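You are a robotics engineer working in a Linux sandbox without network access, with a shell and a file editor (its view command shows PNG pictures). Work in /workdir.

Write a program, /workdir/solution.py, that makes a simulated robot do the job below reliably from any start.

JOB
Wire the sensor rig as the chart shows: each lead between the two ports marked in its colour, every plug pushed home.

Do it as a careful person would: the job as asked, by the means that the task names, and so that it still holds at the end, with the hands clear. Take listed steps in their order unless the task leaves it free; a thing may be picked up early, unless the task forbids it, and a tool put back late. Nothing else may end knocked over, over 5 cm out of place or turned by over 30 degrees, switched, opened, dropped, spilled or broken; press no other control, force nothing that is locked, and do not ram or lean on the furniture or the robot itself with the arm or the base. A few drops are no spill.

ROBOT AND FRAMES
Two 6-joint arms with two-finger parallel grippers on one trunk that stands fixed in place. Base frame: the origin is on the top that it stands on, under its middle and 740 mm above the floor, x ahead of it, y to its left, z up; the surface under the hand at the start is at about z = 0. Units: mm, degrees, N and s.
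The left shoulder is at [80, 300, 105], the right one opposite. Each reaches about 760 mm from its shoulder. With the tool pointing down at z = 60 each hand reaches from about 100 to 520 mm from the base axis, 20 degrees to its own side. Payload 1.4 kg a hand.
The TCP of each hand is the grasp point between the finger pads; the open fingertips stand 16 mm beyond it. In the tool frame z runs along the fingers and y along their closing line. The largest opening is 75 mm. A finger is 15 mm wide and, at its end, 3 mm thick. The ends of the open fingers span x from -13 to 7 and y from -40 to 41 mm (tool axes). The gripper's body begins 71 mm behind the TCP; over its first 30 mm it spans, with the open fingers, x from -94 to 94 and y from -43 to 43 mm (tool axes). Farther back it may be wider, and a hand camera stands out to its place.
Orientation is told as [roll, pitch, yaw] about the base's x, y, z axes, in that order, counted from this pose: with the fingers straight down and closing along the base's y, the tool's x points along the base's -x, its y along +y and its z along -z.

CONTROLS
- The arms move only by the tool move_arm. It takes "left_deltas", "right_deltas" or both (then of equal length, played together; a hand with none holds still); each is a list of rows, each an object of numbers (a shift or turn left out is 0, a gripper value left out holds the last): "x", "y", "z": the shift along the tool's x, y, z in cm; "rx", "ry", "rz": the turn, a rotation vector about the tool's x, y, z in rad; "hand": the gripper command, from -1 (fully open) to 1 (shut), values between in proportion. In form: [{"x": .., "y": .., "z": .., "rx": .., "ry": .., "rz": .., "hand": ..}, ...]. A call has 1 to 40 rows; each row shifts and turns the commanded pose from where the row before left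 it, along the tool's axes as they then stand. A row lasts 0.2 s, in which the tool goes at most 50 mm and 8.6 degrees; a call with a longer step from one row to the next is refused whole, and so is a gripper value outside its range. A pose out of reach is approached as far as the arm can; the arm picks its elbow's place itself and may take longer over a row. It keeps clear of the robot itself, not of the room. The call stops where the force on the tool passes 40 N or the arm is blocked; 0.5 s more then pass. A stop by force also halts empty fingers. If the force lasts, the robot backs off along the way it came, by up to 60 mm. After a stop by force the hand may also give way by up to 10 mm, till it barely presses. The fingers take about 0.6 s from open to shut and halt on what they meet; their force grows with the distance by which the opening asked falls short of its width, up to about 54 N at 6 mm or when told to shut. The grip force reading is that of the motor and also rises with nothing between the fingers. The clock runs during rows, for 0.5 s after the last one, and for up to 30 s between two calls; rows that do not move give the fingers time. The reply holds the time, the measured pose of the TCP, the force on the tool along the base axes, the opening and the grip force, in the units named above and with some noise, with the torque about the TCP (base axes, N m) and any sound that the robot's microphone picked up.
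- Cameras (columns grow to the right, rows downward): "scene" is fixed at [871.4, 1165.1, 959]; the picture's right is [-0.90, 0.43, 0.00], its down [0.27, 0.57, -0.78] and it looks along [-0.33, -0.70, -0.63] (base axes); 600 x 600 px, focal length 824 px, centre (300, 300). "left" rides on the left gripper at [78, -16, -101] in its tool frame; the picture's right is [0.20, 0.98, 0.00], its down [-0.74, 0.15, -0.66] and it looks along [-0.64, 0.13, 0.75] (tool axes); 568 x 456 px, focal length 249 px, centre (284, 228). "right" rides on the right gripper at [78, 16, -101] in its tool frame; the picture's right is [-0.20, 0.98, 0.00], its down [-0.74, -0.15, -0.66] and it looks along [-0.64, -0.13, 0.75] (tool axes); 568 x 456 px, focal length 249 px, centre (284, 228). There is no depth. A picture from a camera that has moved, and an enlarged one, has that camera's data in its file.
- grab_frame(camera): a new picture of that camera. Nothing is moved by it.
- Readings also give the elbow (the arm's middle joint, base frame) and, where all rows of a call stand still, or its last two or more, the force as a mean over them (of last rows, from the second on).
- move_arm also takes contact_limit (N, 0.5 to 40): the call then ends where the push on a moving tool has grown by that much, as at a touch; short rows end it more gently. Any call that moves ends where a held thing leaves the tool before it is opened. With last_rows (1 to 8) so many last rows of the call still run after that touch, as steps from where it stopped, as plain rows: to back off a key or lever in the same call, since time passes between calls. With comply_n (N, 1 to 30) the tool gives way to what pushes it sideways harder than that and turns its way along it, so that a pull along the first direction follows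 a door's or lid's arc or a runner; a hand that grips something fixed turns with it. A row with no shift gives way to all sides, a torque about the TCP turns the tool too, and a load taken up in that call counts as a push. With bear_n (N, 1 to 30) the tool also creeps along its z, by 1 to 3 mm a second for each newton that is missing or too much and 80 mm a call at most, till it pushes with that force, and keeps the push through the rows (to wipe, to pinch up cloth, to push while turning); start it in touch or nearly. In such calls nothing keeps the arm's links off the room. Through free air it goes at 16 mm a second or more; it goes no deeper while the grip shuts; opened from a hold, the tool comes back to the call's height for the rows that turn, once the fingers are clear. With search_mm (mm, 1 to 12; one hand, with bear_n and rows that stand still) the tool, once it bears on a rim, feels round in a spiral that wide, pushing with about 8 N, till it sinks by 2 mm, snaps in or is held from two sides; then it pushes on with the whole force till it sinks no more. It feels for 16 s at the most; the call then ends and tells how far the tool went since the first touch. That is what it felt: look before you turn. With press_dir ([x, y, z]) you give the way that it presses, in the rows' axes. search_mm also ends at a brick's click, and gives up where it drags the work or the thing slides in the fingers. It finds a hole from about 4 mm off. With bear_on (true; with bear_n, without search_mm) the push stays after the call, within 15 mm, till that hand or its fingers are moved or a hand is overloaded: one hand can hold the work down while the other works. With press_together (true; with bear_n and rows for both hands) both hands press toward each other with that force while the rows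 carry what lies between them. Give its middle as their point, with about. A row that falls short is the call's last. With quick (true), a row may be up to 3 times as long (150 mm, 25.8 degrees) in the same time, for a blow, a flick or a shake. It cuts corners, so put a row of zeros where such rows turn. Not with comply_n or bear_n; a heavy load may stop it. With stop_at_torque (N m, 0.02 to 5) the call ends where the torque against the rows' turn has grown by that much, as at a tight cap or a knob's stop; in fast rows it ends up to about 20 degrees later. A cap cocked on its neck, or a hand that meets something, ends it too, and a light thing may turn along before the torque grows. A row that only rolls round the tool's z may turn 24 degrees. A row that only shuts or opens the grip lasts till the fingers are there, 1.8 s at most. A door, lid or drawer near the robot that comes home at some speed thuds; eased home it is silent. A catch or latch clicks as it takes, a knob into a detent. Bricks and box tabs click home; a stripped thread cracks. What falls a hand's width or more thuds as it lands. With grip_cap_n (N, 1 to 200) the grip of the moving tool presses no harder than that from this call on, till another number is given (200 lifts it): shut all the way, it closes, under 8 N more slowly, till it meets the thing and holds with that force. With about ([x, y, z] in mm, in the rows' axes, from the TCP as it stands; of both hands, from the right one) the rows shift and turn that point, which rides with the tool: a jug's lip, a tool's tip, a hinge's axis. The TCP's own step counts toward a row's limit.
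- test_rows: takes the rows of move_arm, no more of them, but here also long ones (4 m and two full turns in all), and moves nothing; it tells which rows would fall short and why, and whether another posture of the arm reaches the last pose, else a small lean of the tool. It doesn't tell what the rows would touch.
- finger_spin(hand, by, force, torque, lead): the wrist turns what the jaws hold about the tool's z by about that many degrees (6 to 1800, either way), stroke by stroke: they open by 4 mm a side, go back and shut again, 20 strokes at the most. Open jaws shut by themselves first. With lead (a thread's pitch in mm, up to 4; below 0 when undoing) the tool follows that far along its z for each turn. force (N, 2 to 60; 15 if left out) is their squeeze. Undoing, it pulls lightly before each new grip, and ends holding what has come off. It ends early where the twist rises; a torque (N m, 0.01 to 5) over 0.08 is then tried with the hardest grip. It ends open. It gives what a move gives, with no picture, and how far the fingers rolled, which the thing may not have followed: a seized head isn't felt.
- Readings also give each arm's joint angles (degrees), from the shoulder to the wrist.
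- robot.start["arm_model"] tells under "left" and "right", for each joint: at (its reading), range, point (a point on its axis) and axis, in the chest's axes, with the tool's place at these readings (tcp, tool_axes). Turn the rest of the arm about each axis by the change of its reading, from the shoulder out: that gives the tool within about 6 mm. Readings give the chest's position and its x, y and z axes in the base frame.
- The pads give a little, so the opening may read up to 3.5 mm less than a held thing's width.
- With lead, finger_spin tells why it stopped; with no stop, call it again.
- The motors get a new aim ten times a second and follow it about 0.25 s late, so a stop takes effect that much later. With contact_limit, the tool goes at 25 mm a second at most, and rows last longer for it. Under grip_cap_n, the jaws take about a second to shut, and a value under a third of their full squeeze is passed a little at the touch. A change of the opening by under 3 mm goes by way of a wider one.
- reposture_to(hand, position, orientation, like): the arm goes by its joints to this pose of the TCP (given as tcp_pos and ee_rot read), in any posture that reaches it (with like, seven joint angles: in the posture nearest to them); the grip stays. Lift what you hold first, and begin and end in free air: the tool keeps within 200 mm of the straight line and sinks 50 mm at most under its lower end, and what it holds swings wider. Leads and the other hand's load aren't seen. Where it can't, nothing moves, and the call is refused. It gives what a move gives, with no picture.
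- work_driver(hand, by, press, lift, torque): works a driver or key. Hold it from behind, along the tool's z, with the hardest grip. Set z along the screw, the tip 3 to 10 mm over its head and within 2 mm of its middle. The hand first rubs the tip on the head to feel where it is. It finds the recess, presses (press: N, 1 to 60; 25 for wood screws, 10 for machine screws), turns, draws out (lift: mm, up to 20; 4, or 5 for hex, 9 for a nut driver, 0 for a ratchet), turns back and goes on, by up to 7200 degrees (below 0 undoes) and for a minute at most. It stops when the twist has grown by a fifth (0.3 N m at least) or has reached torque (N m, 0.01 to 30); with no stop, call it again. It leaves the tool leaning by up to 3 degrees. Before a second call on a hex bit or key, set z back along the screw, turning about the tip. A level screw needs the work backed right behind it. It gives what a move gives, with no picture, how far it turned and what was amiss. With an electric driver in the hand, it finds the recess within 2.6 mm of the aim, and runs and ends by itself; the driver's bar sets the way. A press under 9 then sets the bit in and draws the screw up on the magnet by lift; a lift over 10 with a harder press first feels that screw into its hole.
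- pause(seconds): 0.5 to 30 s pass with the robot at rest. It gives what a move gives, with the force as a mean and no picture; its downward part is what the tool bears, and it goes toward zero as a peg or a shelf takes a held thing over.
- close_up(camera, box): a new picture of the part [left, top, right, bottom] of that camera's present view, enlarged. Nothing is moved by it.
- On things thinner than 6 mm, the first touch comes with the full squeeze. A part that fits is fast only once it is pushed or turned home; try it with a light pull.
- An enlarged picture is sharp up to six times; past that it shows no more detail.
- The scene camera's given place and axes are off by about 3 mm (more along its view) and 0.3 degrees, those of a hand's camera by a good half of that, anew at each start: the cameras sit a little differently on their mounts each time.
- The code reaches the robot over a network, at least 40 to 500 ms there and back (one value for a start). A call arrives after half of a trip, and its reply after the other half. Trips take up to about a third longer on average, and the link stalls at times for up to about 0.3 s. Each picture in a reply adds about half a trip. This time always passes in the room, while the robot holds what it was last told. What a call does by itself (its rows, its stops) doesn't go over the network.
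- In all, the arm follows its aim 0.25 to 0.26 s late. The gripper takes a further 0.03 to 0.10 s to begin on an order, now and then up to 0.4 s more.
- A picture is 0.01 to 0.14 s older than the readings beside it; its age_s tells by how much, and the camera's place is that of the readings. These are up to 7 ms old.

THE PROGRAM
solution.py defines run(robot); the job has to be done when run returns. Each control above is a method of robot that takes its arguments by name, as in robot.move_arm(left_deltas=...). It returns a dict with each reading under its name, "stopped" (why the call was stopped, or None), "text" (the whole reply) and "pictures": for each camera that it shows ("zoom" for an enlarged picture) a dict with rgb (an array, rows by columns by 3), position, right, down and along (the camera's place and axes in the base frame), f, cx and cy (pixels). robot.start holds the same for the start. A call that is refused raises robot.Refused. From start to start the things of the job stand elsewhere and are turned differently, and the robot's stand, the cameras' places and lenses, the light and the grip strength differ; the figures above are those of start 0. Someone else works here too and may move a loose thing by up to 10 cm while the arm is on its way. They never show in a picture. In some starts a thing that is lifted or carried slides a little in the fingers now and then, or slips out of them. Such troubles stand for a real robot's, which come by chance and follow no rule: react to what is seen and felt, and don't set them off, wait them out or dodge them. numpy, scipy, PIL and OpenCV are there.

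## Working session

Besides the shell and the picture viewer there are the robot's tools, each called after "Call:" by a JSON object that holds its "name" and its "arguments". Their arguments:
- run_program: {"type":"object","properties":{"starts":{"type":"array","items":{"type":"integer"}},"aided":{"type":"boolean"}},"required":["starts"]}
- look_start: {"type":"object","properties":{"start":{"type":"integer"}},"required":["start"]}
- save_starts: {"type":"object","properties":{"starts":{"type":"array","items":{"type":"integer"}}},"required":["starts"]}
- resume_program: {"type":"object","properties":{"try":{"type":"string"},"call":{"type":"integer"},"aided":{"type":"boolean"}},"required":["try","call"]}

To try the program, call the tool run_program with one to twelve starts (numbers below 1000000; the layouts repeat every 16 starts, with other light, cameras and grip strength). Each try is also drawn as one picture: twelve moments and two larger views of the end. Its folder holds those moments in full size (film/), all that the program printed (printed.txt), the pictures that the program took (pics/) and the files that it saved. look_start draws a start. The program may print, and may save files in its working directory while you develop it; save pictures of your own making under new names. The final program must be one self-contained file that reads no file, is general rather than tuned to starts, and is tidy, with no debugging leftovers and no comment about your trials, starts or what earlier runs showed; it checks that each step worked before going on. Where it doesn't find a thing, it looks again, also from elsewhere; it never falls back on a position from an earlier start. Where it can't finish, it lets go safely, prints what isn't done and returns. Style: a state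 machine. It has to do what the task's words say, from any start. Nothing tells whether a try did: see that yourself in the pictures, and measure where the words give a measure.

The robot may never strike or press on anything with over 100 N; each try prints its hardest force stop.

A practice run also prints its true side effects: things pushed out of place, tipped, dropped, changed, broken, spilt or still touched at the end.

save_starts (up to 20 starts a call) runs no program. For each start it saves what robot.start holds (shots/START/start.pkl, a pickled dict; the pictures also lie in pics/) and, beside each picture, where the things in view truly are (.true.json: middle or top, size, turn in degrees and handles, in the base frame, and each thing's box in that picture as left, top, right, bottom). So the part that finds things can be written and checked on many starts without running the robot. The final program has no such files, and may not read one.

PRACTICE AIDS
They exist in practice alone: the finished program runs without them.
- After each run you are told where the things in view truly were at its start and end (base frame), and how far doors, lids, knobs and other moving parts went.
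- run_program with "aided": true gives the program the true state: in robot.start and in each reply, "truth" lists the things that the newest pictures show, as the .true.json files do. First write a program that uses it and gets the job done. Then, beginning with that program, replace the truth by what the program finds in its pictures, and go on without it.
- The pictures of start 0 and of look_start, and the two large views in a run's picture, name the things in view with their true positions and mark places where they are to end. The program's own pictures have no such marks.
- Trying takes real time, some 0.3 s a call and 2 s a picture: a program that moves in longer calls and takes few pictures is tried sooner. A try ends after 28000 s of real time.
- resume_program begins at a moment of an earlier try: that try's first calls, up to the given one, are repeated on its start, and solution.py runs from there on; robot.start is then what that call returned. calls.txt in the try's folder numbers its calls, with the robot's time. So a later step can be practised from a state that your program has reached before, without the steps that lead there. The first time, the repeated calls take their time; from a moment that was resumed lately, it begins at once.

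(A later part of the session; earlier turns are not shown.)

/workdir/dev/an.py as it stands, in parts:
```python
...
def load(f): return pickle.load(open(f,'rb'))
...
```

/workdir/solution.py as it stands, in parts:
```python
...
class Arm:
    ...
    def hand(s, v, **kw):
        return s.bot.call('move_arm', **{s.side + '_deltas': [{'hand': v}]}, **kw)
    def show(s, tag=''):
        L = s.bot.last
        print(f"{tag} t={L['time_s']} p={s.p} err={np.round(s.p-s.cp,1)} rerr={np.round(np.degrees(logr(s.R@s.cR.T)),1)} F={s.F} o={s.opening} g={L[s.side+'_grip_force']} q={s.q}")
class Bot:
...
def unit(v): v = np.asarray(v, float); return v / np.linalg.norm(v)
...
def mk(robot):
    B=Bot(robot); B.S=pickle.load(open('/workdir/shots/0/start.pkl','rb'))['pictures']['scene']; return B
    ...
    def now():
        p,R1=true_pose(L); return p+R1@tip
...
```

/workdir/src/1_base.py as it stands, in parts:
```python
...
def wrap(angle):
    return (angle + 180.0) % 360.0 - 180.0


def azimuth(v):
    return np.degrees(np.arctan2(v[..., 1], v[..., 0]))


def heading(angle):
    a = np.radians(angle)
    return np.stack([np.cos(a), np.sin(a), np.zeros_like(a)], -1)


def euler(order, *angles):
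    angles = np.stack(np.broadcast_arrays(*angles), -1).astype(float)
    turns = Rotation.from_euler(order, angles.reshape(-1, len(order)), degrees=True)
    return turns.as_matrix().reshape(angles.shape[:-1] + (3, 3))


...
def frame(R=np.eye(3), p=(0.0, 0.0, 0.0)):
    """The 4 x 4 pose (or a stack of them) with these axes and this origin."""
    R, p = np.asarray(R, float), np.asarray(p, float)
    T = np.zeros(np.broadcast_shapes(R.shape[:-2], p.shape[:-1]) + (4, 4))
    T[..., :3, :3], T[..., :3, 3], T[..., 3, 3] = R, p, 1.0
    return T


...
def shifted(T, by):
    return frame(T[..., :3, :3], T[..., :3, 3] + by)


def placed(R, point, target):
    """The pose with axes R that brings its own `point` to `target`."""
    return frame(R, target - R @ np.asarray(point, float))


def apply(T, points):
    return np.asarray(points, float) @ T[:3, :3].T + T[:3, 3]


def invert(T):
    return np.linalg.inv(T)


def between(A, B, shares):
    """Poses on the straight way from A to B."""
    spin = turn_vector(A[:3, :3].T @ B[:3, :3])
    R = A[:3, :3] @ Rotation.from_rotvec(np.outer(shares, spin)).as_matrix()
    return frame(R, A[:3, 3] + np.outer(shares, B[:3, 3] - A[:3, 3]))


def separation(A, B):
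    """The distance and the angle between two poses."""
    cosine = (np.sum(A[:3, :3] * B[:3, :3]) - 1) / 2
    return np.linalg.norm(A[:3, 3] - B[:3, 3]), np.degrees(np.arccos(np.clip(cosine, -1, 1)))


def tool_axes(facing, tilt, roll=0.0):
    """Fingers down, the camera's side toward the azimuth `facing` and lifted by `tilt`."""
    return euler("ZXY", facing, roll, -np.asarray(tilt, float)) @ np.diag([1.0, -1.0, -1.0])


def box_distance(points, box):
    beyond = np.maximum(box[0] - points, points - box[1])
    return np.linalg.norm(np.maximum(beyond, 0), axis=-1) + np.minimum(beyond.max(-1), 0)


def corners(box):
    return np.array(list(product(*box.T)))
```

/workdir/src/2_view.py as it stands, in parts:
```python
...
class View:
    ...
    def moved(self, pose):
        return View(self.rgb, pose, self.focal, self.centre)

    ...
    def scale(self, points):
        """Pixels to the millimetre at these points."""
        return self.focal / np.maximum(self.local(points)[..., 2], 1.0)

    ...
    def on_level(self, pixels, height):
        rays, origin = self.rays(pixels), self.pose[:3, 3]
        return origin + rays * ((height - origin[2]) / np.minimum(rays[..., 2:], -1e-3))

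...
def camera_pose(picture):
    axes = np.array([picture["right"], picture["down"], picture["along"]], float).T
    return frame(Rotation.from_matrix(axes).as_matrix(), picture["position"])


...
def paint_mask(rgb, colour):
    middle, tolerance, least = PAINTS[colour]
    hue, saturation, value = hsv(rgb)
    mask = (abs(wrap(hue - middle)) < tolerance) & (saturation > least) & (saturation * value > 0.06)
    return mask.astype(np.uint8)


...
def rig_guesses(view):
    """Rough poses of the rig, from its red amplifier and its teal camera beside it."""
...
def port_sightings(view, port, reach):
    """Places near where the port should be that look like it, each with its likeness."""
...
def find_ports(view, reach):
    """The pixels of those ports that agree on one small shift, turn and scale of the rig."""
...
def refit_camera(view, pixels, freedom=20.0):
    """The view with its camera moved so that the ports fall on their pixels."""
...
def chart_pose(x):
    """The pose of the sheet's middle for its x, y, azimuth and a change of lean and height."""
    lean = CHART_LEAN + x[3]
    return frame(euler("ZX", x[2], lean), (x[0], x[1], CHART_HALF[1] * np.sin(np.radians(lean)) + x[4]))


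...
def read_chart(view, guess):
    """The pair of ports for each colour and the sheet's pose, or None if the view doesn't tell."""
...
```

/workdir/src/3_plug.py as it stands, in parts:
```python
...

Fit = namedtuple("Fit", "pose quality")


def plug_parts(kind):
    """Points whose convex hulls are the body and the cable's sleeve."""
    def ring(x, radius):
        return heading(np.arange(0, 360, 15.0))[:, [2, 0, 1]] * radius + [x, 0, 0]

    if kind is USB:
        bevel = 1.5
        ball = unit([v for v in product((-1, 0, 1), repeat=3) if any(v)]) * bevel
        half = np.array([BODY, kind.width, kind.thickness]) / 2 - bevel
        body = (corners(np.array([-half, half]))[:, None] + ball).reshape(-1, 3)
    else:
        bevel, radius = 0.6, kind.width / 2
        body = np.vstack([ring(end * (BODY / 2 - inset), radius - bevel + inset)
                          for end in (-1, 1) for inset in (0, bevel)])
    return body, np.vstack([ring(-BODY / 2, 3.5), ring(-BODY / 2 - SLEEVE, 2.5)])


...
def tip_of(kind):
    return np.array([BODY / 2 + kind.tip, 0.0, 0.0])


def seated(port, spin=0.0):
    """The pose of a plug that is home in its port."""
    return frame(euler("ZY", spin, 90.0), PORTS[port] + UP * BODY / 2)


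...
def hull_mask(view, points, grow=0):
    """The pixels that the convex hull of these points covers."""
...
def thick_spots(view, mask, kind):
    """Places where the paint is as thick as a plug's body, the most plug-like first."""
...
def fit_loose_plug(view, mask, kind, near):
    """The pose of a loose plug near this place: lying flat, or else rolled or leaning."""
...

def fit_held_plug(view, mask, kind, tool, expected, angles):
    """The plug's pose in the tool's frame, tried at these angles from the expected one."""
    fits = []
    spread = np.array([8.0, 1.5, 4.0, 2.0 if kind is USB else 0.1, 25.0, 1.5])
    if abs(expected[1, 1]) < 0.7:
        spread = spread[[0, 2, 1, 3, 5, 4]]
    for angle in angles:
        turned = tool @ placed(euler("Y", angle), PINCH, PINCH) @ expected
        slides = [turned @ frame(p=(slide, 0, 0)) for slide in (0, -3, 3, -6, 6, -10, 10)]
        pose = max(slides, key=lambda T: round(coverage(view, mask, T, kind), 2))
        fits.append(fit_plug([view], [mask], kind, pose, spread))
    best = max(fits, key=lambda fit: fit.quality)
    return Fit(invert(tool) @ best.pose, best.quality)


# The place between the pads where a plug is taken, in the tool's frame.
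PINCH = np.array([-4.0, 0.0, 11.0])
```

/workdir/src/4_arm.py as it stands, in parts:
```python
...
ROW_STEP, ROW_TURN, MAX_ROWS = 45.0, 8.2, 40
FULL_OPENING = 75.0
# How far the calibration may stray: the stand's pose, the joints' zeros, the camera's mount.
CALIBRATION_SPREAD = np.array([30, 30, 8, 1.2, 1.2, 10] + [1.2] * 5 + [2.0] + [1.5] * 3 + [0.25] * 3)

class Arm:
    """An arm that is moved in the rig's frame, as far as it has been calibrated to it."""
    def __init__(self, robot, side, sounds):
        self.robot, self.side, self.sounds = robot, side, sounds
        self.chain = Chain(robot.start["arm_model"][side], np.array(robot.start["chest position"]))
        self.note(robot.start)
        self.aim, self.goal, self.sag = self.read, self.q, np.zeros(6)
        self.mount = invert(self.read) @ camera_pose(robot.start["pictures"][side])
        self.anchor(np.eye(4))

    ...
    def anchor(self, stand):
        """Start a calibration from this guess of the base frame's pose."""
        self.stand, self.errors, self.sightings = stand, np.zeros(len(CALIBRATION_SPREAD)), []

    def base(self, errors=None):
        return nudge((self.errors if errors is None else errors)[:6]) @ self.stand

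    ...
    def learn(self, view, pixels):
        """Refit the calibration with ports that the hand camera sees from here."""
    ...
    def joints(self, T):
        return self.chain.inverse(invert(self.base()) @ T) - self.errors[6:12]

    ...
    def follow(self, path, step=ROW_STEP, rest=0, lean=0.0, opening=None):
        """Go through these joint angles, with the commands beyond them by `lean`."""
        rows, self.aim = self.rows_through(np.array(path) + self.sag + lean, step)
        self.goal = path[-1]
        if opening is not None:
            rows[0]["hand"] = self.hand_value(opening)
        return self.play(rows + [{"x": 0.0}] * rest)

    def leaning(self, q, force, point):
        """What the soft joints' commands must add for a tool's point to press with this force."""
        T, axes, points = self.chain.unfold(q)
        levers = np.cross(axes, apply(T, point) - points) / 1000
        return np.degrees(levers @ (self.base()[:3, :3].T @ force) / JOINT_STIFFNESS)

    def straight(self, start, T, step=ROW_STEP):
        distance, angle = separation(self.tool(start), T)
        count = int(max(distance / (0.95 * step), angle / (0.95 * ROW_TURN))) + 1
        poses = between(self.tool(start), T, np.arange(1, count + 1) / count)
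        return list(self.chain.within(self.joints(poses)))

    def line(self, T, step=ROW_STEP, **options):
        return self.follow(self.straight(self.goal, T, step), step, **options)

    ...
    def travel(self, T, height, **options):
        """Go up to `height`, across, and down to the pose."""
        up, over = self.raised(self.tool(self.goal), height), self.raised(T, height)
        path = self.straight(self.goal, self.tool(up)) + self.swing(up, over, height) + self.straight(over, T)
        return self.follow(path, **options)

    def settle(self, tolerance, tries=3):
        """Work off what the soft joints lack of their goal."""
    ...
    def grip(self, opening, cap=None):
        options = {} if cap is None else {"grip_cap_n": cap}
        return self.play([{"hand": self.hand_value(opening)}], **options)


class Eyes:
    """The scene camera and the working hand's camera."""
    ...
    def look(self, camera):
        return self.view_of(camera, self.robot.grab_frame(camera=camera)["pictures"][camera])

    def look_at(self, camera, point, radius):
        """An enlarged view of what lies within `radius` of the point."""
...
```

View /workdir/v/a.png

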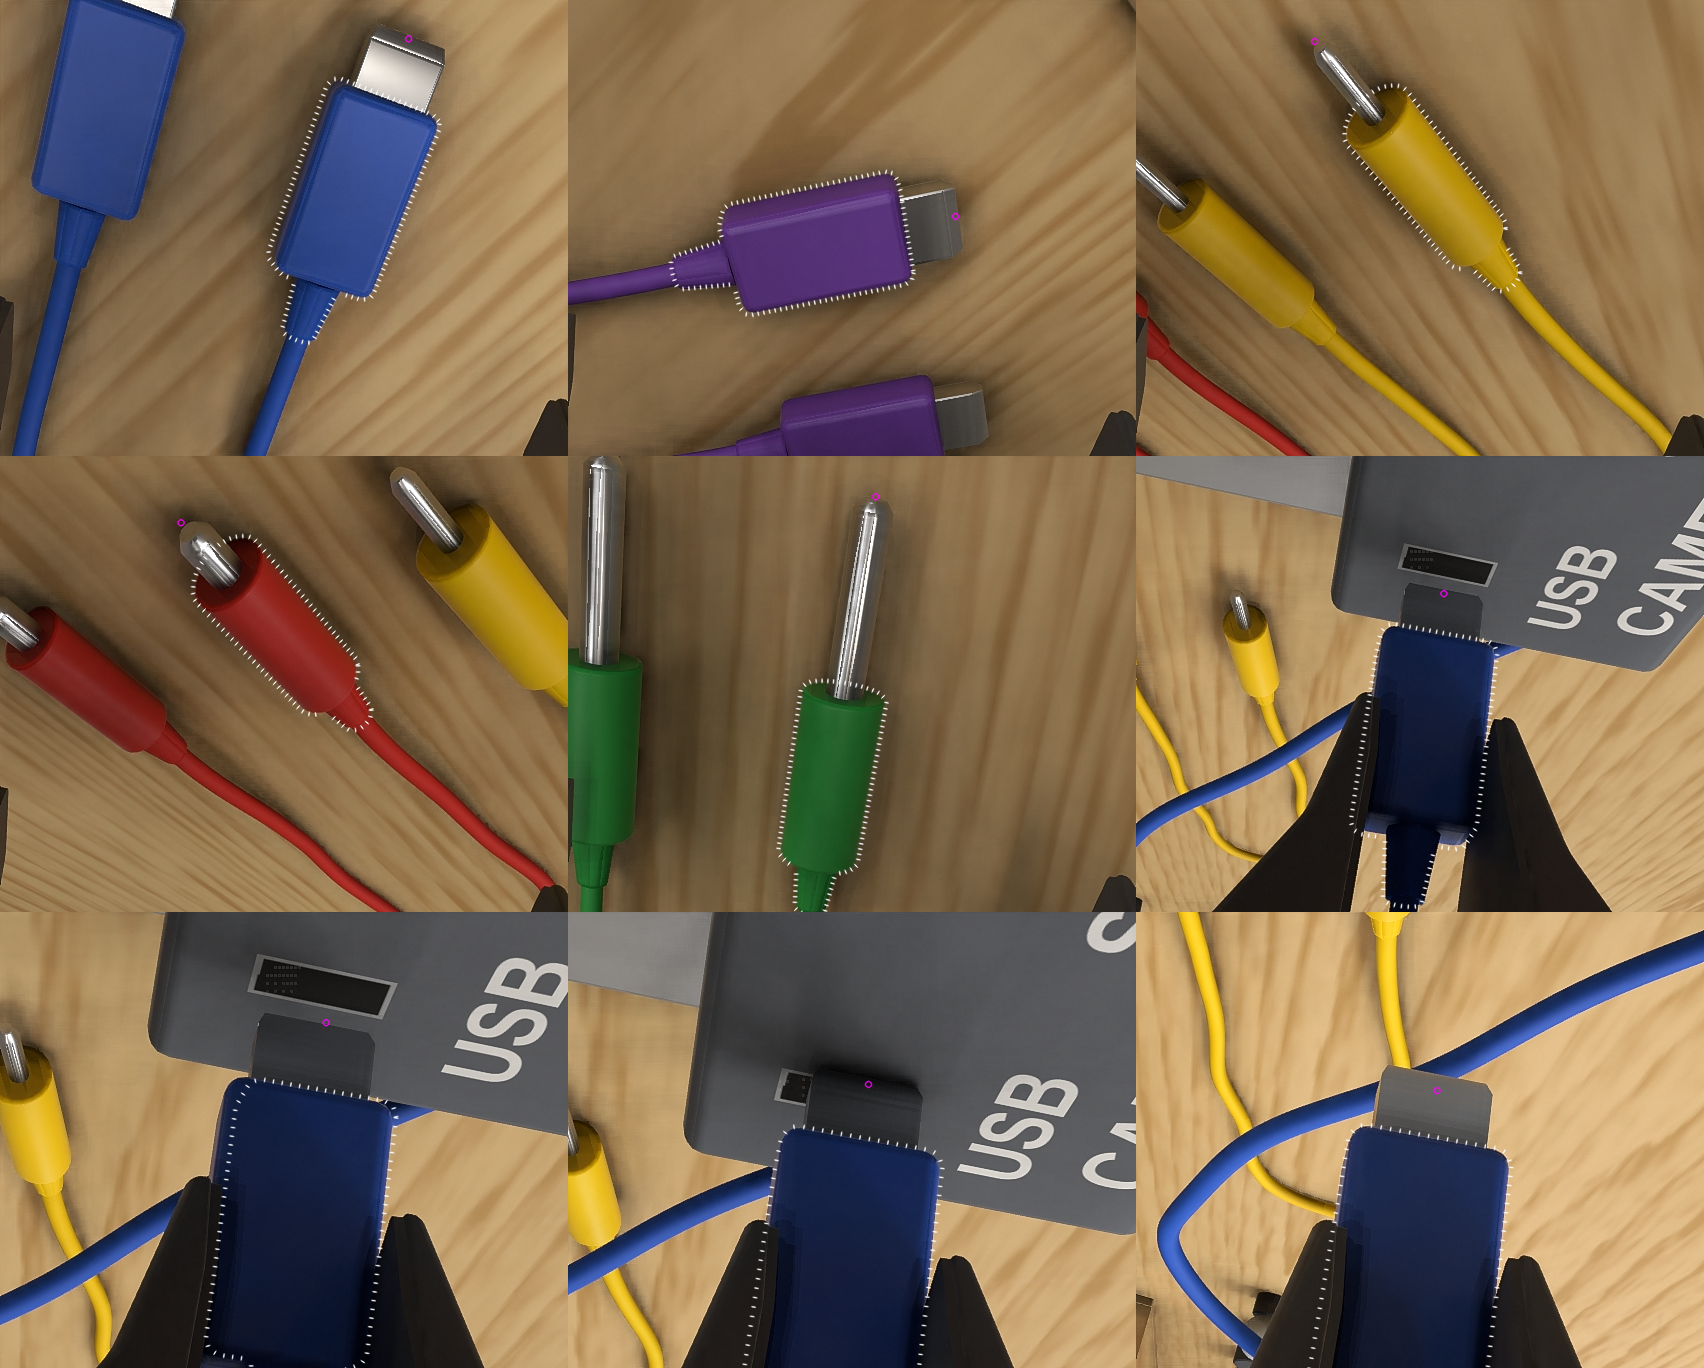

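```bash
cd /workdir; python3 - <<'E'
p='src/3_plug.py'; s=open(p).read()
s=s.replace('''        bevel = 1.5
        ball = unit([v for v in product((-1, 0, 1), repeat=3) if any(v)]) * bevel
        half = np.array([BODY, kind.width, kind.thickness]) / 2 - bevel
        body = (corners(np.array([-half, half]))[:, None] + ball).reshape(-1, 3)
''','''        bevel = 1.5
        ball = unit([v for v in product((0, 1, 2), repeat=3) if max(v) == 2]) * bevel
        corner = np.array([BODY, kind.width, kind.thickness]) / 2 - bevel + ball
        body = np.vstack([corner * signs for signs in product((-1, 1), repeat=3)])
''')
s=s.replace('''def fit_held_plug(view, mask, kind, tool, expected, angles):
    """The plug's pose in the tool's frame, tried at these angles from the expected one."""
    fits = []
''','''def fit_held_plug(view, mask, kind, tool, opening, expected, angles):
    """The plug's pose in the tool's frame, tried at these angles from the expected one."""
    near_finger = corners(np.array([(-13, -opening / 2 - 4, -50), (8, -opening / 2, 16)]))
    hidden = hull_mask(view, apply(tool, near_finger), 1.5 * view.scale(tool[:3, 3]))
    mask, fits = np.where(hidden, 0.5, mask), []
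''')
s=s.replace('''

# The place between the pads where a plug is taken, in the tool's frame.
PINCH = np.array([-4.0, 0.0, 11.0])
''','')
s=s.replace('''Fit = namedtuple("Fit", "pose quality")
''','''Fit = namedtuple("Fit", "pose quality")

# The place between the pads where a plug is taken, in the tool's frame.
PINCH = np.array([-4.0, 0.0, 11.0])
''')
open(p,'w').write(s)
p='src/4_arm.py'; s=open(p).read()
s=s.replace('''        self.mount = invert(self.read) @ camera_pose(robot.start["pictures"][side])
''','''        self.mount = frame((invert(self.read) @ camera_pose(robot.start["pictures"][side]))[:3, :3], LENS)
''')
s=s.replace('''FULL_OPENING = 75.0
''','''FULL_OPENING = 75.0
LENS = np.array([78.0, -16.0, -101.0])
''')
open(p,'w').write(s)
E
cat > src/5_plan.py <<'E'
# ------------------------------------------------------------------- planning

Grasp = namedtuple("Grasp", "pose above opening cost usable")
Turning = namedtuple("Turning", "site poses point push")

CABLE_REACH = 310.0
FINGERTIP = np.array([(-13.0, 0.0, 16.0), (7.0, 0.0, 16.0)])
# Side walls of the rig that a plug can be turned against: (x, y, azimuth into the wall).
WALLS = [(-155, -80, 0), (155, -80, 180), (-155, -66, 0), (155, -66, 180),
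         (-150, 72, 0), (150, 72, 180), (-100, -33, -90), (0, -33, -90), (108, -33, -90)]


def hand_spheres(opening):
    """The hand, its camera and the wrist as spheres (x, y, z, radius) in the tool's frame."""
    finger = np.array([(-11.5, 14.5, 1.5), (-3, 14.5, 1.5), (5.5, 14.5, 1.5), (4.5, 6, 3), (-5, 6, 3),
                       (-19, 6, 3), (3, -5, 5), (-13, -5, 5), (-31, -4, 4), (1, -20, 8), (-22, -20, 8),
                       (-50, -19, 6), (-2, -42, 12), (-36, -42, 12), (-69, -36, 8), (-88, -52, 10)])
    spheres = [(x, side * (opening / 2 + r), z, r) for side in (-1, 1) for x, z, r in finger]
    spheres += [(x, y, -78, 22) for x in (-72, -44, -16) for y in (-22, 22)]
    return np.array(spheres + [(*LENS, 21), (40, -10, -112, 10), (-44, 0, -120, 35), (-44, 0, -166, 62)])


class Room:
    """What stands round the arm, and the plans that keep clear of it."""

    def __init__(self, arm):
        self.arm = arm
        self.chart = None
        self.standing = {}

    def columns(self):
        """Upright things as (foot, radius, height): the robot's own parts, and plugs in ports."""
        foot = self.arm.foot()
        post = apply(self.arm.base(), [0, 0, 0])
        own = [(foot, 62.0, 150.0), (post, 48.0, 60.0), (post, 35.0, 500.0), (2 * post - foot, 80.0, 300.0)]
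        return own + [(PORTS[port], PORT_KINDS[port].width / 2, TOP + BODY + SLEEVE + 4)
                      for port in self.standing]

    def distance(self, points):
        distances = [points[..., 2]] + [box_distance(points, block) for block in BLOCKS]
        for foot, radius, height in self.columns():
            aside, over = np.linalg.norm((points - foot)[..., :2], axis=-1) - radius, points[..., 2] - height
            distances.append(np.where(over > 0, np.hypot(np.maximum(aside, 0), over), aside))
        if self.chart is None:
            distances.append(190.0 - points[..., 1])
        else:
            sheet = np.array([[*-CHART_HALF, -120], [*CHART_HALF, 4]])
            distances.append(box_distance(apply(invert(self.chart), points), sheet))
        return np.min(distances, 0)

    def clearance(self, T, opening):
        """The gap between the hand, at each of these poses, and everything else."""
        spheres = hand_spheres(opening)
        centres = np.einsum("...ij,mj->...mi", T[..., :3, :3], spheres[:, :3]) + T[..., None, :3, 3]
        return (self.distance(centres) - spheres[:, 3]).min(-1)

    def slack(self, T):
        return self.arm.chain.slack(self.arm.joints(T))

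    def effort(self, T):
        """About how many seconds the way to each pose takes."""
        change = abs(self.arm.joints(T) - self.arm.goal) * [1.6, 1.6, 1.4, 1, 1, 1]
        return np.linalg.norm(change, axis=-1) / 45

    def inward(self, place):
        return azimuth(self.arm.foot() - place)

    def viewpoint(self, target, distance=230.0, slew=0.0, tilt=None, lowest=125.0):
        """A pose from which the hand camera sees the target, clear of the fingers."""
        slews, tilts, distances = np.array(list(product(
            range(-90, 91, 15), range(-70, 31, 5), range(150, 460, 20))), float).T
        R = tool_axes(self.inward(target) + slews, tilts)
        sight = R @ unit([-0.32, 0.065, 1.0])
        poses = frame(R, target - distances[:, None] * sight - R @ LENS)
        slant = np.degrees(np.arccos(-sight[:, 2])) / 4 if tilt is None else abs(tilts - tilt)
        costs = slant + abs(distances - distance) / 8 + abs(slews - slew) / 3
        usable = np.nonzero((self.slack(poses) > 3) & (poses[:, 2, 3] > lowest))[0]
        usable = usable[np.argsort(costs[usable])][:400]
        clear = usable[self.clearance(poses[usable], FULL_OPENING) > 15]
        return poses[clear[0]] if len(clear) else None

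    def grasp(self, plug, kind, refused=()):
        """The best way to take a lying plug; it is `usable` if the plug can be turned from it."""
        flips, skews, tilts, rolls, slides = np.array(list(product(
            (0, 180), (0, 12, -12, 24, -24, 36, -36), range(-45, 26, 5),
            (0, 10, -10, 20, -20, 32, -32), (-2, -7, 4))), float).T
        axis = plug[:3, 0]
        level = euler("ZY", azimuth(axis), -np.degrees(np.arcsin(axis[2])))
        width, roll = kind.width, 0.0
        if kind is USB:
            roll = np.degrees(np.arctan2(plug[:3, 1] @ level[:, 2], plug[:3, 1] @ level[:, 1]))
            on_edge = abs(wrap(2 * roll)) > 100
            width, roll = kind.thickness if on_edge else kind.width, wrap(2 * (roll + 90 * on_edge)) / 2
        R = level @ euler("X", rolls) @ tool_axes(flips + skews, tilts)
        poses = placed(R, PINCH, plug[:3, 3] + slides[:, None] * axis)
        underside = (kind.thickness + kind.width - width) / 2
        depth = (level[:, 2] @ R) @ (FINGERTIP - PINCH).T
        sink = np.maximum(depth.min(1) + underside + 0.5, -6) * np.cos(np.radians(rolls)) ** 2
        poses = shifted(poses, -sink[:, None] * level[:, 2])
        lift = unit(UP - R[:, :, 1] * R[:, 2:, 1])
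        usable = (flips == 0) & (tilts >= 0) & (abs(rolls - roll) < 15)
        costs = (0.3 * abs(tilts - 15) + 0.9 * abs(skews) + 0.8 * abs(rolls - roll) + abs(slides + 2)
                 + 30 * ~usable + 10 * (flips > 0))
        for pose in refused:
            costs += 40 * (np.sum(R * pose[:3, :3], (1, 2)) > 2.9)
        reachable = np.nonzero(self.slack(poses) > 2.5)[0]
        best = None
        for chunk in np.array_split(reachable[np.argsort(costs[reachable])], len(reachable) // 200 + 1):
            if not len(chunk) or best is not None and best.cost < costs[chunk[0]]:
                break
            for gap in (8.0, 4.5):
                room = np.min([self.clearance(shifted(poses[chunk], up * lift[chunk]), width + 2 * gap)
                               for up in (7, 20, 38)], 0)
                total = costs[chunk] + 2 * (8 - gap) + 5 * np.maximum(5 - room, 0) + 1000 * (room < 0.5)
                i = chunk[np.argmin(total)]
                if total.min() < (1000 if best is None else best.cost):
                    best = Grasp(poses[i], shifted(poses[i], 38 * lift[i]), width + 2 * gap,
                                 total.min(), bool(usable[i]))
        return best

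    def turning(self, held, kind, tether, refused):
        """The way along which a wall turns the held plug until it points along the fingers."""
        axis = held[:3, 0]
        pivot = held[:3, 3] + axis * np.clip((PINCH - held[:3, 3]) @ axis, -13, 13)
        tip = apply(held, tip_of(kind))
        lever, angle = np.linalg.norm(tip - pivot), plug_angle(held)
        first_tilt = np.clip(45 - angle, -38, -5)
        shares = np.linspace(0, 1, 7)
        leans = (angle + first_tilt) * (1 - shares) + 11 * shares
        tilts = first_tilt + (-3 - first_tilt) * shares ** 2
        leans = np.minimum(leans, angle + tilts)
        rise = lever * np.cos(np.radians(leans))
        low = 29 - (rise[-1] - rise[0])
        here, best = self.arm.tool()[:3, 3], (1000, None)
        for (site, (x, y, into)), skew in product(enumerate(WALLS), (0, 12, -12, 24, -24)):
            back = lever * np.sin(np.radians(leans)) + 2.0
            places = np.array([x, y, low]) - back[:, None] * heading(into + skew) + rise[:, None] * UP
            poses = placed(tool_axes(into + skew, tilts), pivot, places)
            room = self.clearance(poses, self.arm.opening).min()
            cost = (np.linalg.norm(places[0] - here) / 12 + 0.4 * abs(skew) + 3 * max(7 - room, 0)
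                    + 25 * refused.count(site) + 30 * (into == -90) + 6 * (y > 0))
            if tether is not None:
                cost += max(np.linalg.norm(places[0] - tether) - CABLE_REACH + 40, 0)
            if room > 0 and self.slack(poses).min() > 2 and cost < best[0]:
                best = cost, Turning(site, poses, tip, heading(float(into)))
        return best[1]

    def seatings(self, held, kind, port):
        """Poses of the tool that put the held plug home in the port, the best first."""
        spins = np.arange(0, 360, 180.0 if kind is USB else 15.0)
        poses = np.array([seated(port, spin) for spin in spins]) @ invert(held)
        room = self.clearance(shifted(poses, 4 * UP), self.arm.opening + 10)
        slack = np.minimum(self.slack(poses), self.slack(shifted(poses, (kind.tip + 15) * UP)))
        slews = wrap(azimuth(poses[:, :3, 0]) - self.inward(PORTS[port]))
        costs = abs(slews) / 15 + 2 * np.maximum(12 - room, 0) + np.maximum(12 - slack, 0)
        return [poses[i] for i in np.argsort(costs) if slack[i] > 1 and room[i] > -2]

    def lay_down(self, held, kind, tether, refused):
        """A pose that lays the held plug on free table, where it can be taken well."""
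        here = self.arm.tool() @ held
        xs, ys, slews = np.array(list(product(range(-380, 381, 20), range(-260, 121, 20),
                                              range(-60, 61, 20))), float).T
        places = np.stack([xs, ys, np.full_like(xs, kind.thickness / 2 + 3)], -1)
        facings = self.inward(places) + slews
        angle = plug_angle(held)
        R = tool_axes(facings + 180 * (angle < 0), np.clip(np.sign(angle) * 90 - angle, -45, 25))
        poses = placed(R, held[:3, 3], places)
        poses = shifted(poses, np.maximum(2 - (poses[:, 2:3, :3] @ FINGERTIP.T).min(-1) - poses[:, 2:3, 3], 0) * UP)
        retakes = [placed(tool_axes(facings + slip, 8.0), PINCH, places) for slip in (-25, 25)]
        ways = places - here[:3, 3]
        costs = (np.linalg.norm(ways, axis=1) / 10 + abs(wrap(facings - azimuth(here[:3, 0]))) / 5
                 + abs(wrap(facings - azimuth(ways))) / 10 + abs(slews) / 10)
        for place in refused:
            costs += 30 * (np.linalg.norm(places - place, axis=1) < 50)
        if tether is not None:
            costs += np.maximum(np.linalg.norm(places - tether, axis=1) - CABLE_REACH + 40, 0)
        good = (self.slack(poses) > 3) & (self.slack(retakes[0]) > 4) & (self.slack(retakes[1]) > 4)
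        good &= (box_distance(places, PLATE) > 45) & (self.distance(places + 60 * UP) > 55)
        for i in np.nonzero(good)[0][np.argsort(costs[good])][:200]:
            if min(self.clearance(shifted(T[i], 12 * UP), 30.0) for T in (poses, *retakes)) > 6:
                return poses[i]
        return None


def plug_angle(held):
    """How far a held plug points from the fingers' direction toward the camera's side."""
    return float(np.degrees(np.arctan2(held[0, 0], held[2, 0])))


E
cat > src/6_job.py <<'E'
# -------------------------------------------------------------------- the job

CARRY_HEIGHT = 150.0
FIRM, LIGHT = 60.0, 1.0
UPRIGHT = (-8.0, 32.0)
# Places to look at, in turn, for a plug that the scene camera doesn't show.
SEARCH_PLACES = np.array([(-260, -90, 0), (-270, 60, 0), (250, -90, 0), (260, 60, 0), (-90, -170, 0),
                          (60, -150, 0), (-70, 20, 0), (80, 20, 0), (-420, -20, 0), (400, 20, 0),
                          (-260, -240, 0)], float)
# Views of the rig for the calibration: (x of the aim, slew, tilt).
CALIBRATION_VIEWS = [(90, -60, -25), (100, -15, 5), (60, 55, -10), (-70, 70, -25), (-110, 20, 0), (-60, -45, -10)]
# Where to try the plug next, along and across the camera's side, after it met the rim.
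RETRY_STEPS = [(0, 0), (0, 0), (2, 0), (-2, 0), (0, 1.8), (0, -1.8), (4, 0), (-4, 0)]


class Job:
    """The state machine: each state is a method that returns the next state."""

    def __init__(self, robot):
        self.robot, self.sounds = robot, []
        self.arm = Arm(robot, "left", self.sounds)
        self.eyes = Eyes(robot, self.arm)
        self.room = Room(self.arm)
        self.wiring = {}
        self.colour = self.port = self.plug = self.held = self.hint = None
        self.setbacks, self.refused = {}, {}

    def run(self):
        state = self.prepare
        while state is not None:
            state = state()

    # helpers

    @property
    def kind(self):
        return PORT_KINDS[self.port]

    @property
    def tether(self):
        """Where the lead's other end is plugged in, if it is."""
        ports = [port for port in self.wiring[self.colour] if port in self.room.standing]
        return PORTS[ports[0]] if ports else None

    def heard(self, sound):
        return any(sound in words for words in self.sounds)

    def open_ports(self):
        return [(colour, port) for colour, ports in self.wiring.items()
                for port in ports if port not in self.room.standing]

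    def setback(self, state):
        """Go on with `state`, unless this lead has used up its tries for now."""
        self.setbacks[self.colour] = self.setbacks.get(self.colour, 0) + 1
        return state if self.setbacks[self.colour] % 12 else self.put_aside

    def visit(self, target, **wishes):
        pose = self.room.viewpoint(np.asarray(target, float), **wishes)
        if pose is not None:
            self.arm.travel(pose, min(CARRY_HEIGHT, pose[2, 3]), rest=1)
        return pose is not None

    def paint(self, view):
        """Where the lead's paint shows; a half where the chart or the rig could mislead."""
        mask = paint_mask(view.rgb, self.colour).astype(np.float32)
        sheet = corners(np.array([[*-CHART_HALF - 6, 0], [*CHART_HALF + 6, 1]]))
        others = [apply(self.room.chart, sheet)]
        if self.colour == "red":
            others.append(corners(AMPLIFIER + [[-3], [3]]))
        for port, colour in self.room.standing.items():
            if colour == self.colour:
                others.append(PORTS[port] + corners(np.array([(-11, -11, -2), (11, 11, BODY + SLEEVE)])))
        for points in others:
            mask[hull_mask(view, points) > 0] *= 0.5
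        return mask

    def holding(self):
        kind = self.kind
        return kind.thickness - 3.5 < self.arm.opening < kind.width + 3.0

    def see_held(self, angles, also=None):
        """Measure how the plug sits in the hand; returns the view, or None if the plug isn't seen."""
        tool = self.arm.tool()
        aim = apply(tool @ self.held, [self.kind.tip / 2 if also is not None else -3.0, 0, 0])
        view = self.eyes.look_at(self.arm.side, aim, 34 + self.kind.tip / 2 * (also is not None))
        mask = paint_mask(view.rgb, self.colour)
        fit = fit_held_plug(view, mask, self.kind, self.arm.tool(), self.arm.opening, self.held, angles)
        if fit.quality < 0.35 and len(angles) < 5:
            fit = fit_held_plug(view, mask, self.kind, self.arm.tool(), self.arm.opening, self.held,
                                (0, 15, -15, 30, -30, 50, -50))
        if fit.quality < 0.3:
            return None
        self.held = fit.pose
        return view

    # states: getting to know the place

    def prepare(self):
        """Fold the right arm up over its foot, and open the working hand."""
        foot = np.array(self.robot.start["arm_model"]["right"]["point"][0]) * [1, 1, 0]
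        facing = max(azimuth(np.array(self.robot.start["right_tcp_pos"]) - foot), 10.0)
        try:
            self.robot.reposture_to(hand="right", position=(foot + 220 * heading(facing) + 330 * UP).tolist(),
                                    orientation=[0.0, -60.0, float(facing)])
        except self.robot.Refused:
            print("The right arm stays where it is.")
        return self.find_rig

    def find_rig(self):
        arm = self.arm
        for facing, tilt in product((-25.0, -50.0, 5.0, 40.0), (-18.0, -32.0)):
            arm.travel(frame(tool_axes(facing + 180, tilt), arm.foot() + 280 * heading(facing) + 185 * UP),
                       CARRY_HEIGHT, rest=1, opening=FULL_OPENING)
            view = self.eyes.look(arm.side)
            for rig in rig_guesses(view):
                rough = view.moved(invert(rig) @ view.pose)
                pixels = find_ports(rough, 22.0)
                if len(pixels) >= 4:
                    pixels = find_ports(refit_camera(rough, pixels), 6.0)
                if len(pixels) >= 7:
                    arm.anchor(invert(rig))
                    arm.learn(view, pixels)
                    return self.calibrate
        print("Not done: the rig was not found.")
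        return None

    def calibrate(self):
        """Look at the ports from several postures, to learn where the hand truly is."""
        for x, slew, tilt in CALIBRATION_VIEWS:
            if self.visit((x, 0, TOP), distance=190, slew=slew, tilt=tilt):
                view = self.eyes.look(self.arm.side)
                pixels = find_ports(view, 16.0)
                if len(pixels) >= 4:
                    pixels = find_ports(refit_camera(view, pixels), 3.0)
                if len(pixels) >= 5:
                    self.arm.learn(view, pixels)
        if len(self.arm.sightings) < 30:
            print("Not done: the rig's ports were not seen well enough.")
            return None
        return self.study_chart

    def study_chart(self):
        self.visit(SEARCH_PLACES[-1])
        view = self.eyes.look_at("scene", np.zeros(3), 190)
        pixels = find_ports(view, 20.0)
        if len(pixels) >= 5:
            self.eyes.scene_pose = refit_camera(view, pixels, 6.0).pose
        guess = np.array([0.0, 250.0, 0.0, 0.0, 0.0])
        middle = chart_pose(guess)[:3, 3]
        reading = read_chart(self.eyes.look_at("scene", middle, 240), guess)
        for slew in (0, 30, -30, 60):
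            if reading is None and self.visit(middle, distance=380, slew=slew, tilt=-65):
                reading = read_chart(self.eyes.look(self.arm.side), guess)
        if reading is None:
            print("Not done: the chart could not be read.")
            return None
        self.wiring, self.room.chart = reading
        return self.choose

    # states: one plug

    def choose(self):
        """Take up the next open port: a lead's second end first, then lead by lead."""
        todo = [(colour, port) for colour, port in self.open_ports() if self.setbacks.get(colour, 0) < 36]
        if not todo:
            return self.finish
        self.colour, self.port = min(todo, key=lambda entry: (
            self.setbacks.get(entry[0], 0) // 12,
            not any(port in self.room.standing for port in self.wiring[entry[0]]),
            ORDER.index(entry[0])))
        self.refused = {"grasp": [], "wall": [], "place": []}
        return self.search

    def loose_plugs(self, camera, view):
        """Each loose plug of the lead's colour that the view shows, measured in an enlarged view."""
        spots = thick_spots(view, (self.paint(view) > 0.75).astype(np.uint8), self.kind)
        spots = [spot for spot in spots if box_distance(spot, PLATE) < 380 and spot[1] < 330]
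        if self.hint is not None:
            spots.sort(key=lambda spot: np.linalg.norm(spot - self.hint) > 60)
        for spot in spots[:4]:
            close = self.eyes.look_at(camera, spot, 50)
            fit = fit_loose_plug(close, self.paint(close), self.kind, spot)
            if fit.quality > 0.5:
                yield fit.pose

    def views_for_search(self):
        hint = self.hint if self.hint is not None else self.tether
        if self.hint is not None and self.visit(self.hint):
            yield self.arm.side, self.eyes.look(self.arm.side)
        yield "scene", self.eyes.look_at("scene", np.array([0.0, -40.0, 0.0]), 370)
        hint = PORTS[self.wiring[self.colour]].mean(0) if hint is None else hint
        for place in sorted(SEARCH_PLACES, key=lambda place: np.linalg.norm(place - hint)):
            if self.visit(place):
                yield self.arm.side, self.eyes.look(self.arm.side)

    def search(self):
        for camera, view in self.views_for_search():
            best = None
            for plug in self.loose_plugs(camera, view):
                grasp = self.room.grasp(plug, self.kind, self.refused["grasp"])
                if grasp is not None and (best is None or grasp.cost < best[0]):
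                    best = grasp.cost, plug
                if best is not None and (grasp is not None and grasp.usable or self.tether is not None):
                    break
            if best is not None:
                self.plug, self.hint = best[1], None
                if self.tether is None:
                    self.port = min(self.wiring[self.colour],
                                    key=lambda port: np.linalg.norm(PORTS[port] - self.plug[:3, 3]))
                return self.pick
        return self.put_aside

    def pick(self):
        arm, kind = self.arm, self.kind
        grasp = self.room.grasp(self.plug, kind, self.refused["grasp"])
        self.hint = self.plug[:3, 3]
        for attempt in range(3):
            if attempt:
                arrived = arm.travel(grasp.above, grasp.above[2, 3] + 25, rest=1, opening=grasp.opening)
            else:
                arrived = arm.travel(grasp.above, CARRY_HEIGHT, rest=1, opening=grasp.opening)
            if not arrived:
                self.refused["grasp"].append(grasp.pose)
                return self.setback(self.search)
            arm.settle(2.0, 2)
            view = self.eyes.look_at(arm.side, self.plug[:3, 3], 48)
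            fit = fit_loose_plug(view, self.paint(view), kind, self.plug[:3, 3])
            previous, grasp = grasp, fit.quality > 0.45 and self.room.grasp(fit.pose, kind, self.refused["grasp"])
            if not grasp:
                return self.setback(self.search)
            self.plug = fit.pose
            distance, angle = separation(previous.pose, grasp.pose)
            if distance < 25 and angle < 25:
                break
        path = arm.straight(arm.goal, between(grasp.above, grasp.pose, [0.5])[0])
        arm.follow(path + arm.straight(path[-1], grasp.pose, 8.0), rest=1, opening=grasp.opening)
        self.held = invert(arm.tool()) @ self.plug
        arm.grip(0.0, FIRM)
        if self.holding():
            arm.line(shifted(grasp.above, 15 * UP), 25.0, rest=1)
        self.held = self.squared(self.held)
        if not self.holding() or self.see_held((0,)) is None:
            self.refused["grasp"].append(grasp.pose)
            arm.grip(grasp.opening)
            arm.line(grasp.above)
            return self.setback(self.search)
        self.hint = None
        return self.turn if UPRIGHT[0] < plug_angle(self.held) < 97 else self.lay_down

    def squared(self, held):
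        """The plug's pose once the pads have lined it up between them."""
        across = self.kind is USB and self.arm.opening < (USB.width + USB.thickness) / 2 - 1
        return frame(euler("YX", plug_angle(held) - 90, 90 * across), held[:3, 3] * [1, 0, 1])

    def lay_down(self):
        """Lay the plug where it can be taken with the camera's side toward its tip."""
        arm = self.arm
        pose = self.room.lay_down(self.held, self.kind, self.tether, self.refused["place"])
        if pose is not None:
            self.hint = (pose @ self.held)[:3, 3]
            self.refused["place"].append(self.hint)
            low = np.linalg.norm(self.hint - arm.tool()[:3, 3]) < 250
            arm.travel(shifted(pose, 15 * UP), 70.0 if low else CARRY_HEIGHT)
            arm.line(pose, 8.0)
        arm.grip(self.kind.width + 14)
        arm.line(shifted(arm.tool(arm.goal), 60 * UP))
        self.held = None
        return self.setback(self.search)

    def turn(self):
        """Push the plug's tip against a wall in a light grip, so that it swings upright."""
        arm = self.arm
        plan = self.room.turning(self.held, self.kind, self.tether, self.refused["wall"])
        if plan is None:
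            return self.lay_down
        self.refused["wall"].append(plan.site)
        start = shifted(plan.poses[0], -8 * plan.push)
        arm.travel(start, 110.0)
        arm.settle(2.0, 2)
        if not self.holding():
            return self.lost
        arm.grip(0.0, LIGHT)
        path = list(arm.joints(plan.poses))
        force = 1.6
        leans = [arm.leaning(q, force * plan.push, plan.point) for q in path]
        arm.follow([path[0]] + path, 5.0, rest=1, lean=np.array([0 * leans[0]] + leans))
        for _ in range(3):
            behind = (plan.poses[-1] - arm.tool())[:3] @ np.r_[PINCH, 1] @ plan.push
            if behind < 3.0:
                break
            force += 0.4 + 0.17 * behind
            arm.follow([path[-1]], 5.0, rest=1, lean=arm.leaning(path[-1], force * plan.push, plan.point))
        arm.line(shifted(plan.poses[-1], -14 * plan.push), 12.0)
        arm.grip(0.0, FIRM)
        arm.line(shifted(plan.poses[-1], 45 * UP - 25 * plan.push), rest=1)
        self.held = placed(euler("Y", 15 - plug_angle(self.held)), PINCH, PINCH) @ self.held
        if not self.holding() or self.see_held((0, 18, -15)) is None:
            return self.lost
        if UPRIGHT[0] < plug_angle(self.held) < UPRIGHT[1]:
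            return self.insert
        return self.setback(self.turn if 0 < plug_angle(self.held) < 97 else self.lay_down)

    def lost(self):
        """The plug has left the grip, or sits in it so that it can't be made out."""
        if self.arm.opening > 2.0:
            return self.lay_down
        self.hint, self.held = self.arm.tool()[:3, 3] * [1, 1, 0], None
        self.arm.grip(30.0, FIRM)
        return self.setback(self.search)

    def insert(self):
        arm, kind, port = self.arm, self.kind, self.port
        tip, error, facing = tip_of(kind), np.zeros(3), None

        def tip_height():
            return apply(arm.tool() @ self.held, tip)[2] - TOP

        for attempt, step in enumerate(RETRY_STEPS):
            poses = self.room.seatings(self.held, kind, port)
            if not poses:
                return self.setback(self.lay_down)
            home = poses[0]
            hover = shifted(home, (kind.tip + 9) * UP)
            if attempt == 0:
                arm.travel(hover, CARRY_HEIGHT, rest=1)
            else:
                arm.line(hover, rest=1)
            arm.settle(1.5, 2)
            view = self.see_held((0,), also=PORTS[port]) if self.holding() else None
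            if view is None:
                return self.lost
            if not UPRIGHT[0] - 5 < plug_angle(self.held) < UPRIGHT[1] + 8:
                return self.setback(self.turn if 0 < plug_angle(self.held) < 97 else self.lay_down)
            seen = port_sightings(view, port, 4.0)
            offset = seen[0][0] - PORTS[port] if seen and seen[0][1] > 0.6 else np.zeros(3)
            home = min(self.room.seatings(self.held, kind, port) or [home], key=lambda T: separation(T, home)[1])
            ahead = heading(azimuth(home[:3, 0]))
            home = shifted(home, offset + error + step[0] * ahead + step[1] * np.cross(UP, ahead))
            point = apply(self.held, tip)
            for height in (6.0, 3.5):
                arm.line(shifted(home, (kind.tip + height) * UP), 8.0)
                arm.settle(0.7, 2)
            arm.line(shifted(home, (kind.tip - 5) * UP), 4.0, rest=1)
            touch = tip_height()
            self.sounds.clear()
            if self.push_home(home, point, tip_height):
                return self.release
            arm.line(shifted(home, (kind.tip + 9) * UP), 12.0)
            if attempt == 0 and abs(touch) < 5:
                sight = unit(PORTS[port] - view.pose[:3, 3])
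                error = sight * touch / sight[2] * [1, 1, 0] - touch * UP * -1
        return self.setback(self.lay_down)

    def push_home(self, home, point, tip_height):
        """Press the plug in, harder while it is inside the port but hasn't snapped."""
        arm, kind = self.arm, self.kind
        for force in (6.0, 14.0, 20.0, 27.0):
            depth = np.clip(4 - tip_height(), 5, kind.tip)
            q = arm.joints(shifted(home, (kind.tip - depth) * UP))
            arm.follow([q], 8.0, rest=2, lean=arm.leaning(q, -force * UP, point))
            if self.heard("snap"):
                break
            if force > 10 and tip_height() > -1.5 - 0.17 * force:
                break
        q = arm.joints(shifted(home, max(kind.tip + tip_height(), 0) * UP))
        arm.follow([q], 20.0)
        return self.heard("snap") and not self.heard("pop")

    def release(self):
        arm = self.arm
        arm.grip(arm.opening + 14)
        arm.line(shifted(arm.tool(arm.goal), 70 * UP), 30.0)
        self.room.standing[self.port] = self.colour
        self.held = self.hint = None
        return self.choose

    def put_aside(self):
        """Leave this lead for now, with the hand empty."""
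        self.setbacks[self.colour] = (self.setbacks.get(self.colour, 0) + 11) // 12 * 12 or 12
        if self.held is not None:
            self.lay_down()
        self.hint = None
        return self.choose

    def finish(self):
        self.visit(SEARCH_PLACES[-1])
        for colour, port in self.open_ports():
            print(f"Not done: the {colour} plug is not home in port {port + 1}.")
        return None


ORDER = ["blue", "yellow", "red", "green", "purple", "orange"]


def run(robot):
    Job(robot).run()
E
cat > dev/dbg.py <<'E'

# ======================= development wrapper (never part of the final file)
import pickle, os, time, traceback, json
np.set_printoptions(precision=1, suppress=True, linewidth=200)
CFG = json.load(open('/workdir/dev/cfg.json'))
class Proxy:
    def __init__(s, robot, n=0):
        s._r, s.n, s.t, s.truth, s.Refused = robot, n, 0, None, robot.Refused
        s.start = robot.start
    def __getattr__(s, name):
        def f(**kw):
            s.n += 1
            r = getattr(s._r, name)(**kw); s.t = r.get('time_s', s.t)
            if r.get('truth'): s.truth = r['truth']
            if r.get('heard'): log('  heard', r['heard'])
            if r.get('stopped'): log('  STOPPED', r['stopped'])
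            for k in r:
                if 'out of reach' in k: log('  SHORT', k, r[k])
            return r
        return f
LOG = open('log.txt', 'w'); PX = None; JOB = None; NV = [0]; MOVES = []
def log(*a):
    LOG.write(f'[{PX.n:4d} {PX.t:6.1f}] ' + ' '.join(f'{x:.2f}' if isinstance(x, float) else str(x) for x in a) + '\n'); LOG.flush()
def pp(T): return f'{T[:3,3]} az {azimuth(T[:3,0]):.0f} el {np.degrees(np.arcsin(T[2,0])):.0f} roll {np.degrees(np.arcsin(T[2,1])):.0f}'
def wrapf(owner, name, after):
    f = owner[name] if isinstance(owner, dict) else getattr(owner, name)
    def g(*a, **k):
        t = time.process_time(); r = f(*a, **k); after(r, time.process_time() - t, *a, **k); return r
    if isinstance(owner, dict): owner[name] = g
    else: setattr(owner, name, g)
def save_view(v, dt, eyes, cam, *a):
    v.n = PX.n; os.makedirs('v', exist_ok=True); A = eyes.arm
    pickle.dump(dict(png=cv2.imencode('.png', v.rgb, [cv2.IMWRITE_PNG_COMPRESSION, 1])[1], pose=v.pose, focal=v.focal, centre=v.centre, cam=cam, tool=A.tool(), q=A.q, opening=A.opening,
                     colour=JOB.colour, port=JOB.port, held=JOB.held, standing=dict(JOB.room.standing), chart=JOB.room.chart, base=A.base()), open(f'v/{PX.n:04d}.pkl', 'wb'))
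wrapf(Eyes, 'look', save_view); wrapf(Eyes, 'look_at', save_view)
G = globals()
wrapf(G, 'fit_loose_plug', lambda r, dt, v, m, k, near: log(f'  loose v{v.n} q {r.quality:.2f}', pp(r.pose), f'({dt:.1f}s)'))
wrapf(G, 'fit_held_plug', lambda r, dt, v, m, k, *a: log(f'  held v{v.n} q {r.quality:.2f} phi {plug_angle(r.pose):.1f} c', r.pose[:3, 3], 'tip', apply(r.pose, tip_of(k)), 'o', JOB.arm.opening, f'({dt:.1f}s)'))
wrapf(G, 'thick_spots', lambda r, dt, v, m, k: log(f'  spots v{v.n}', [p[:2].round().astype(int).tolist() for p in r][:8]))
wrapf(G, 'find_ports', lambda r, dt, v, reach: log(f'  ports {len(r)} reach {reach} miss', np.round(max([np.linalg.norm(v.on_level(u, TOP) - PORTS[p]) for p, u in r.items()] or [0]), 1), f'({dt:.1f}s)'))
wrapf(G, 'read_chart', lambda r, dt, v, g: log('  chart', r and (r[0], pp(r[1]))))
wrapf(G, 'port_sightings', lambda r, dt, v, p, reach: JOB.held is not None and log('  port', [(np.round(a - PORTS[p], 1)[:2].tolist(), round(b, 2)) for a, b in r]))
wrapf(Arm, 'learn', lambda r, dt, a, v, px: log('  learn', a.errors.round(2).tolist(), f'({dt:.1f}s)'))
wrapf(Room, 'grasp', lambda r, dt, *a: log('  grasp', r and (pp(r.pose), r.opening, round(r.cost), r.usable).__repr__(), f'({dt:.1f}s)'))
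wrapf(Room, 'turning', lambda r, dt, *a: log('  turning', r and (WALLS[r.site], pp(r.poses[0])).__repr__(), f'({dt:.1f}s)'))
wrapf(Room, 'lay_down', lambda r, dt, *a: log('  laydown', None if r is None else pp(r), f'({dt:.1f}s)'))
def after_follow(r, dt, A, path, step=ROW_STEP, rest=0, lean=0.0, opening=None):
    T, W = A.tool(), A.tool(path[-1]); MOVES.append((PX.n, np.array(path), A.sag.copy(), np.array(lean), A.q.copy(), r, rest))
    extra = '' if JOB.held is None else f"tip {apply(T @ JOB.held, tip_of(JOB.kind))}"
    log('    move', pp(W), 'err', T[:3, 3] - W[:3, 3], f'{separation(T, W)[1]:.1f}deg', 'LEAN' if np.any(lean) else '', 'o', A.opening, extra)
wrapf(Arm, 'follow', after_follow)
wrapf(Arm, 'grip', lambda r, dt, A, o, cap=None: log('    grip', o, cap, '->', A.opening))
def snapshot(job, name):
    d = lambda o, skip: {k: v for k, v in o.__dict__.items() if k not in skip}
    os.makedirs('st', exist_ok=True)
    pickle.dump(dict(state=name, job=d(job, ('robot', 'arm', 'eyes', 'room', 'sounds')), arm=d(job.arm, ('robot', 'sounds', 'chain')), eyes=d(job.eyes, ('robot', 'arm', 'first')), room=d(job.room, ('arm',))), open(f'st/{PX.n:04d}.pkl', 'wb'))
def run(robot):
    global PX, JOB
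    cv2.setNumThreads(1)
    PX = Proxy(robot); res = None
    if 'arm_model' not in robot.start or CFG.get('resume'):
        res = CFG['resume']; PX.start = pickle.load(open(f'/workdir/{res[0]}/start.pkl', 'rb')); PX.n = res[1]
    pickle.dump(dict(PX.start), open('start.pkl', 'wb'))
    JOB = job = Job(PX); state = job.prepare
    if res:
        S = pickle.load(open(f'/workdir/{res[0]}/st/{res[1]:04d}.pkl', 'rb'))
        for k, o in dict(job=job, arm=job.arm, eyes=job.eyes, room=job.room).items(): o.__dict__.update(S[k])
        state = getattr(job, CFG.get('state') or S['state'])
    if CFG.get('order'): ORDER[:] = CFG['order']
    t0 = time.time(); seq = []; n0 = len(job.room.standing); tt = None
    try:
        while state is not None:
            name = state.__name__; snapshot(job, name); tt = PX.t if tt is None or tt == 0 else tt
            log('STATE', name, job.colour, job.port); seq.append(name if name != 'choose' else '|')
            if name == 'choose' and CFG.get('film', True) and job.room.standing:
                v = job.eyes.look_at('scene', np.array([0, -30., 0]), 300); cv2.imwrite(f'film_{PX.n:04d}.jpg', v.rgb[..., ::-1])
            if name == CFG.get('stop') or len(job.room.standing) - n0 >= CFG.get('plugs', 99) and name == 'choose' and job.open_ports() or PX.t - tt > CFG.get('time', 1e9): break
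            state = state()
    except Exception:
        log(traceback.format_exc()); print(traceback.format_exc()[-700:])
    pickle.dump(MOVES, open('moves.pkl', 'wb'))
    print(f'plugs {len(job.room.standing)} setbacks {job.setbacks} sim {PX.t:.0f}s real {time.time() - t0:.0f}s cpu {time.process_time():.0f}s')
E
cat > mk.sh <<'E'
#!/bin/bash
# mk.sh '<json cfg>'  : development build ;  mk.sh final : the final file
cd /workdir
if [ "$1" = final ]; then cat src/[0-9]*.py > solution.py; else echo "${1:-{\}}" > dev/cfg.json; cat src/[0-9]*.py dev/dbg.py > solution.py; fi
python3 -m py_compile solution.py && echo built
E
chmod +x mk.sh; ./mk.sh '{"stop":"choose"}'; cat dev/cfg.json
```

```text
built
{"stop":"choose"}
```

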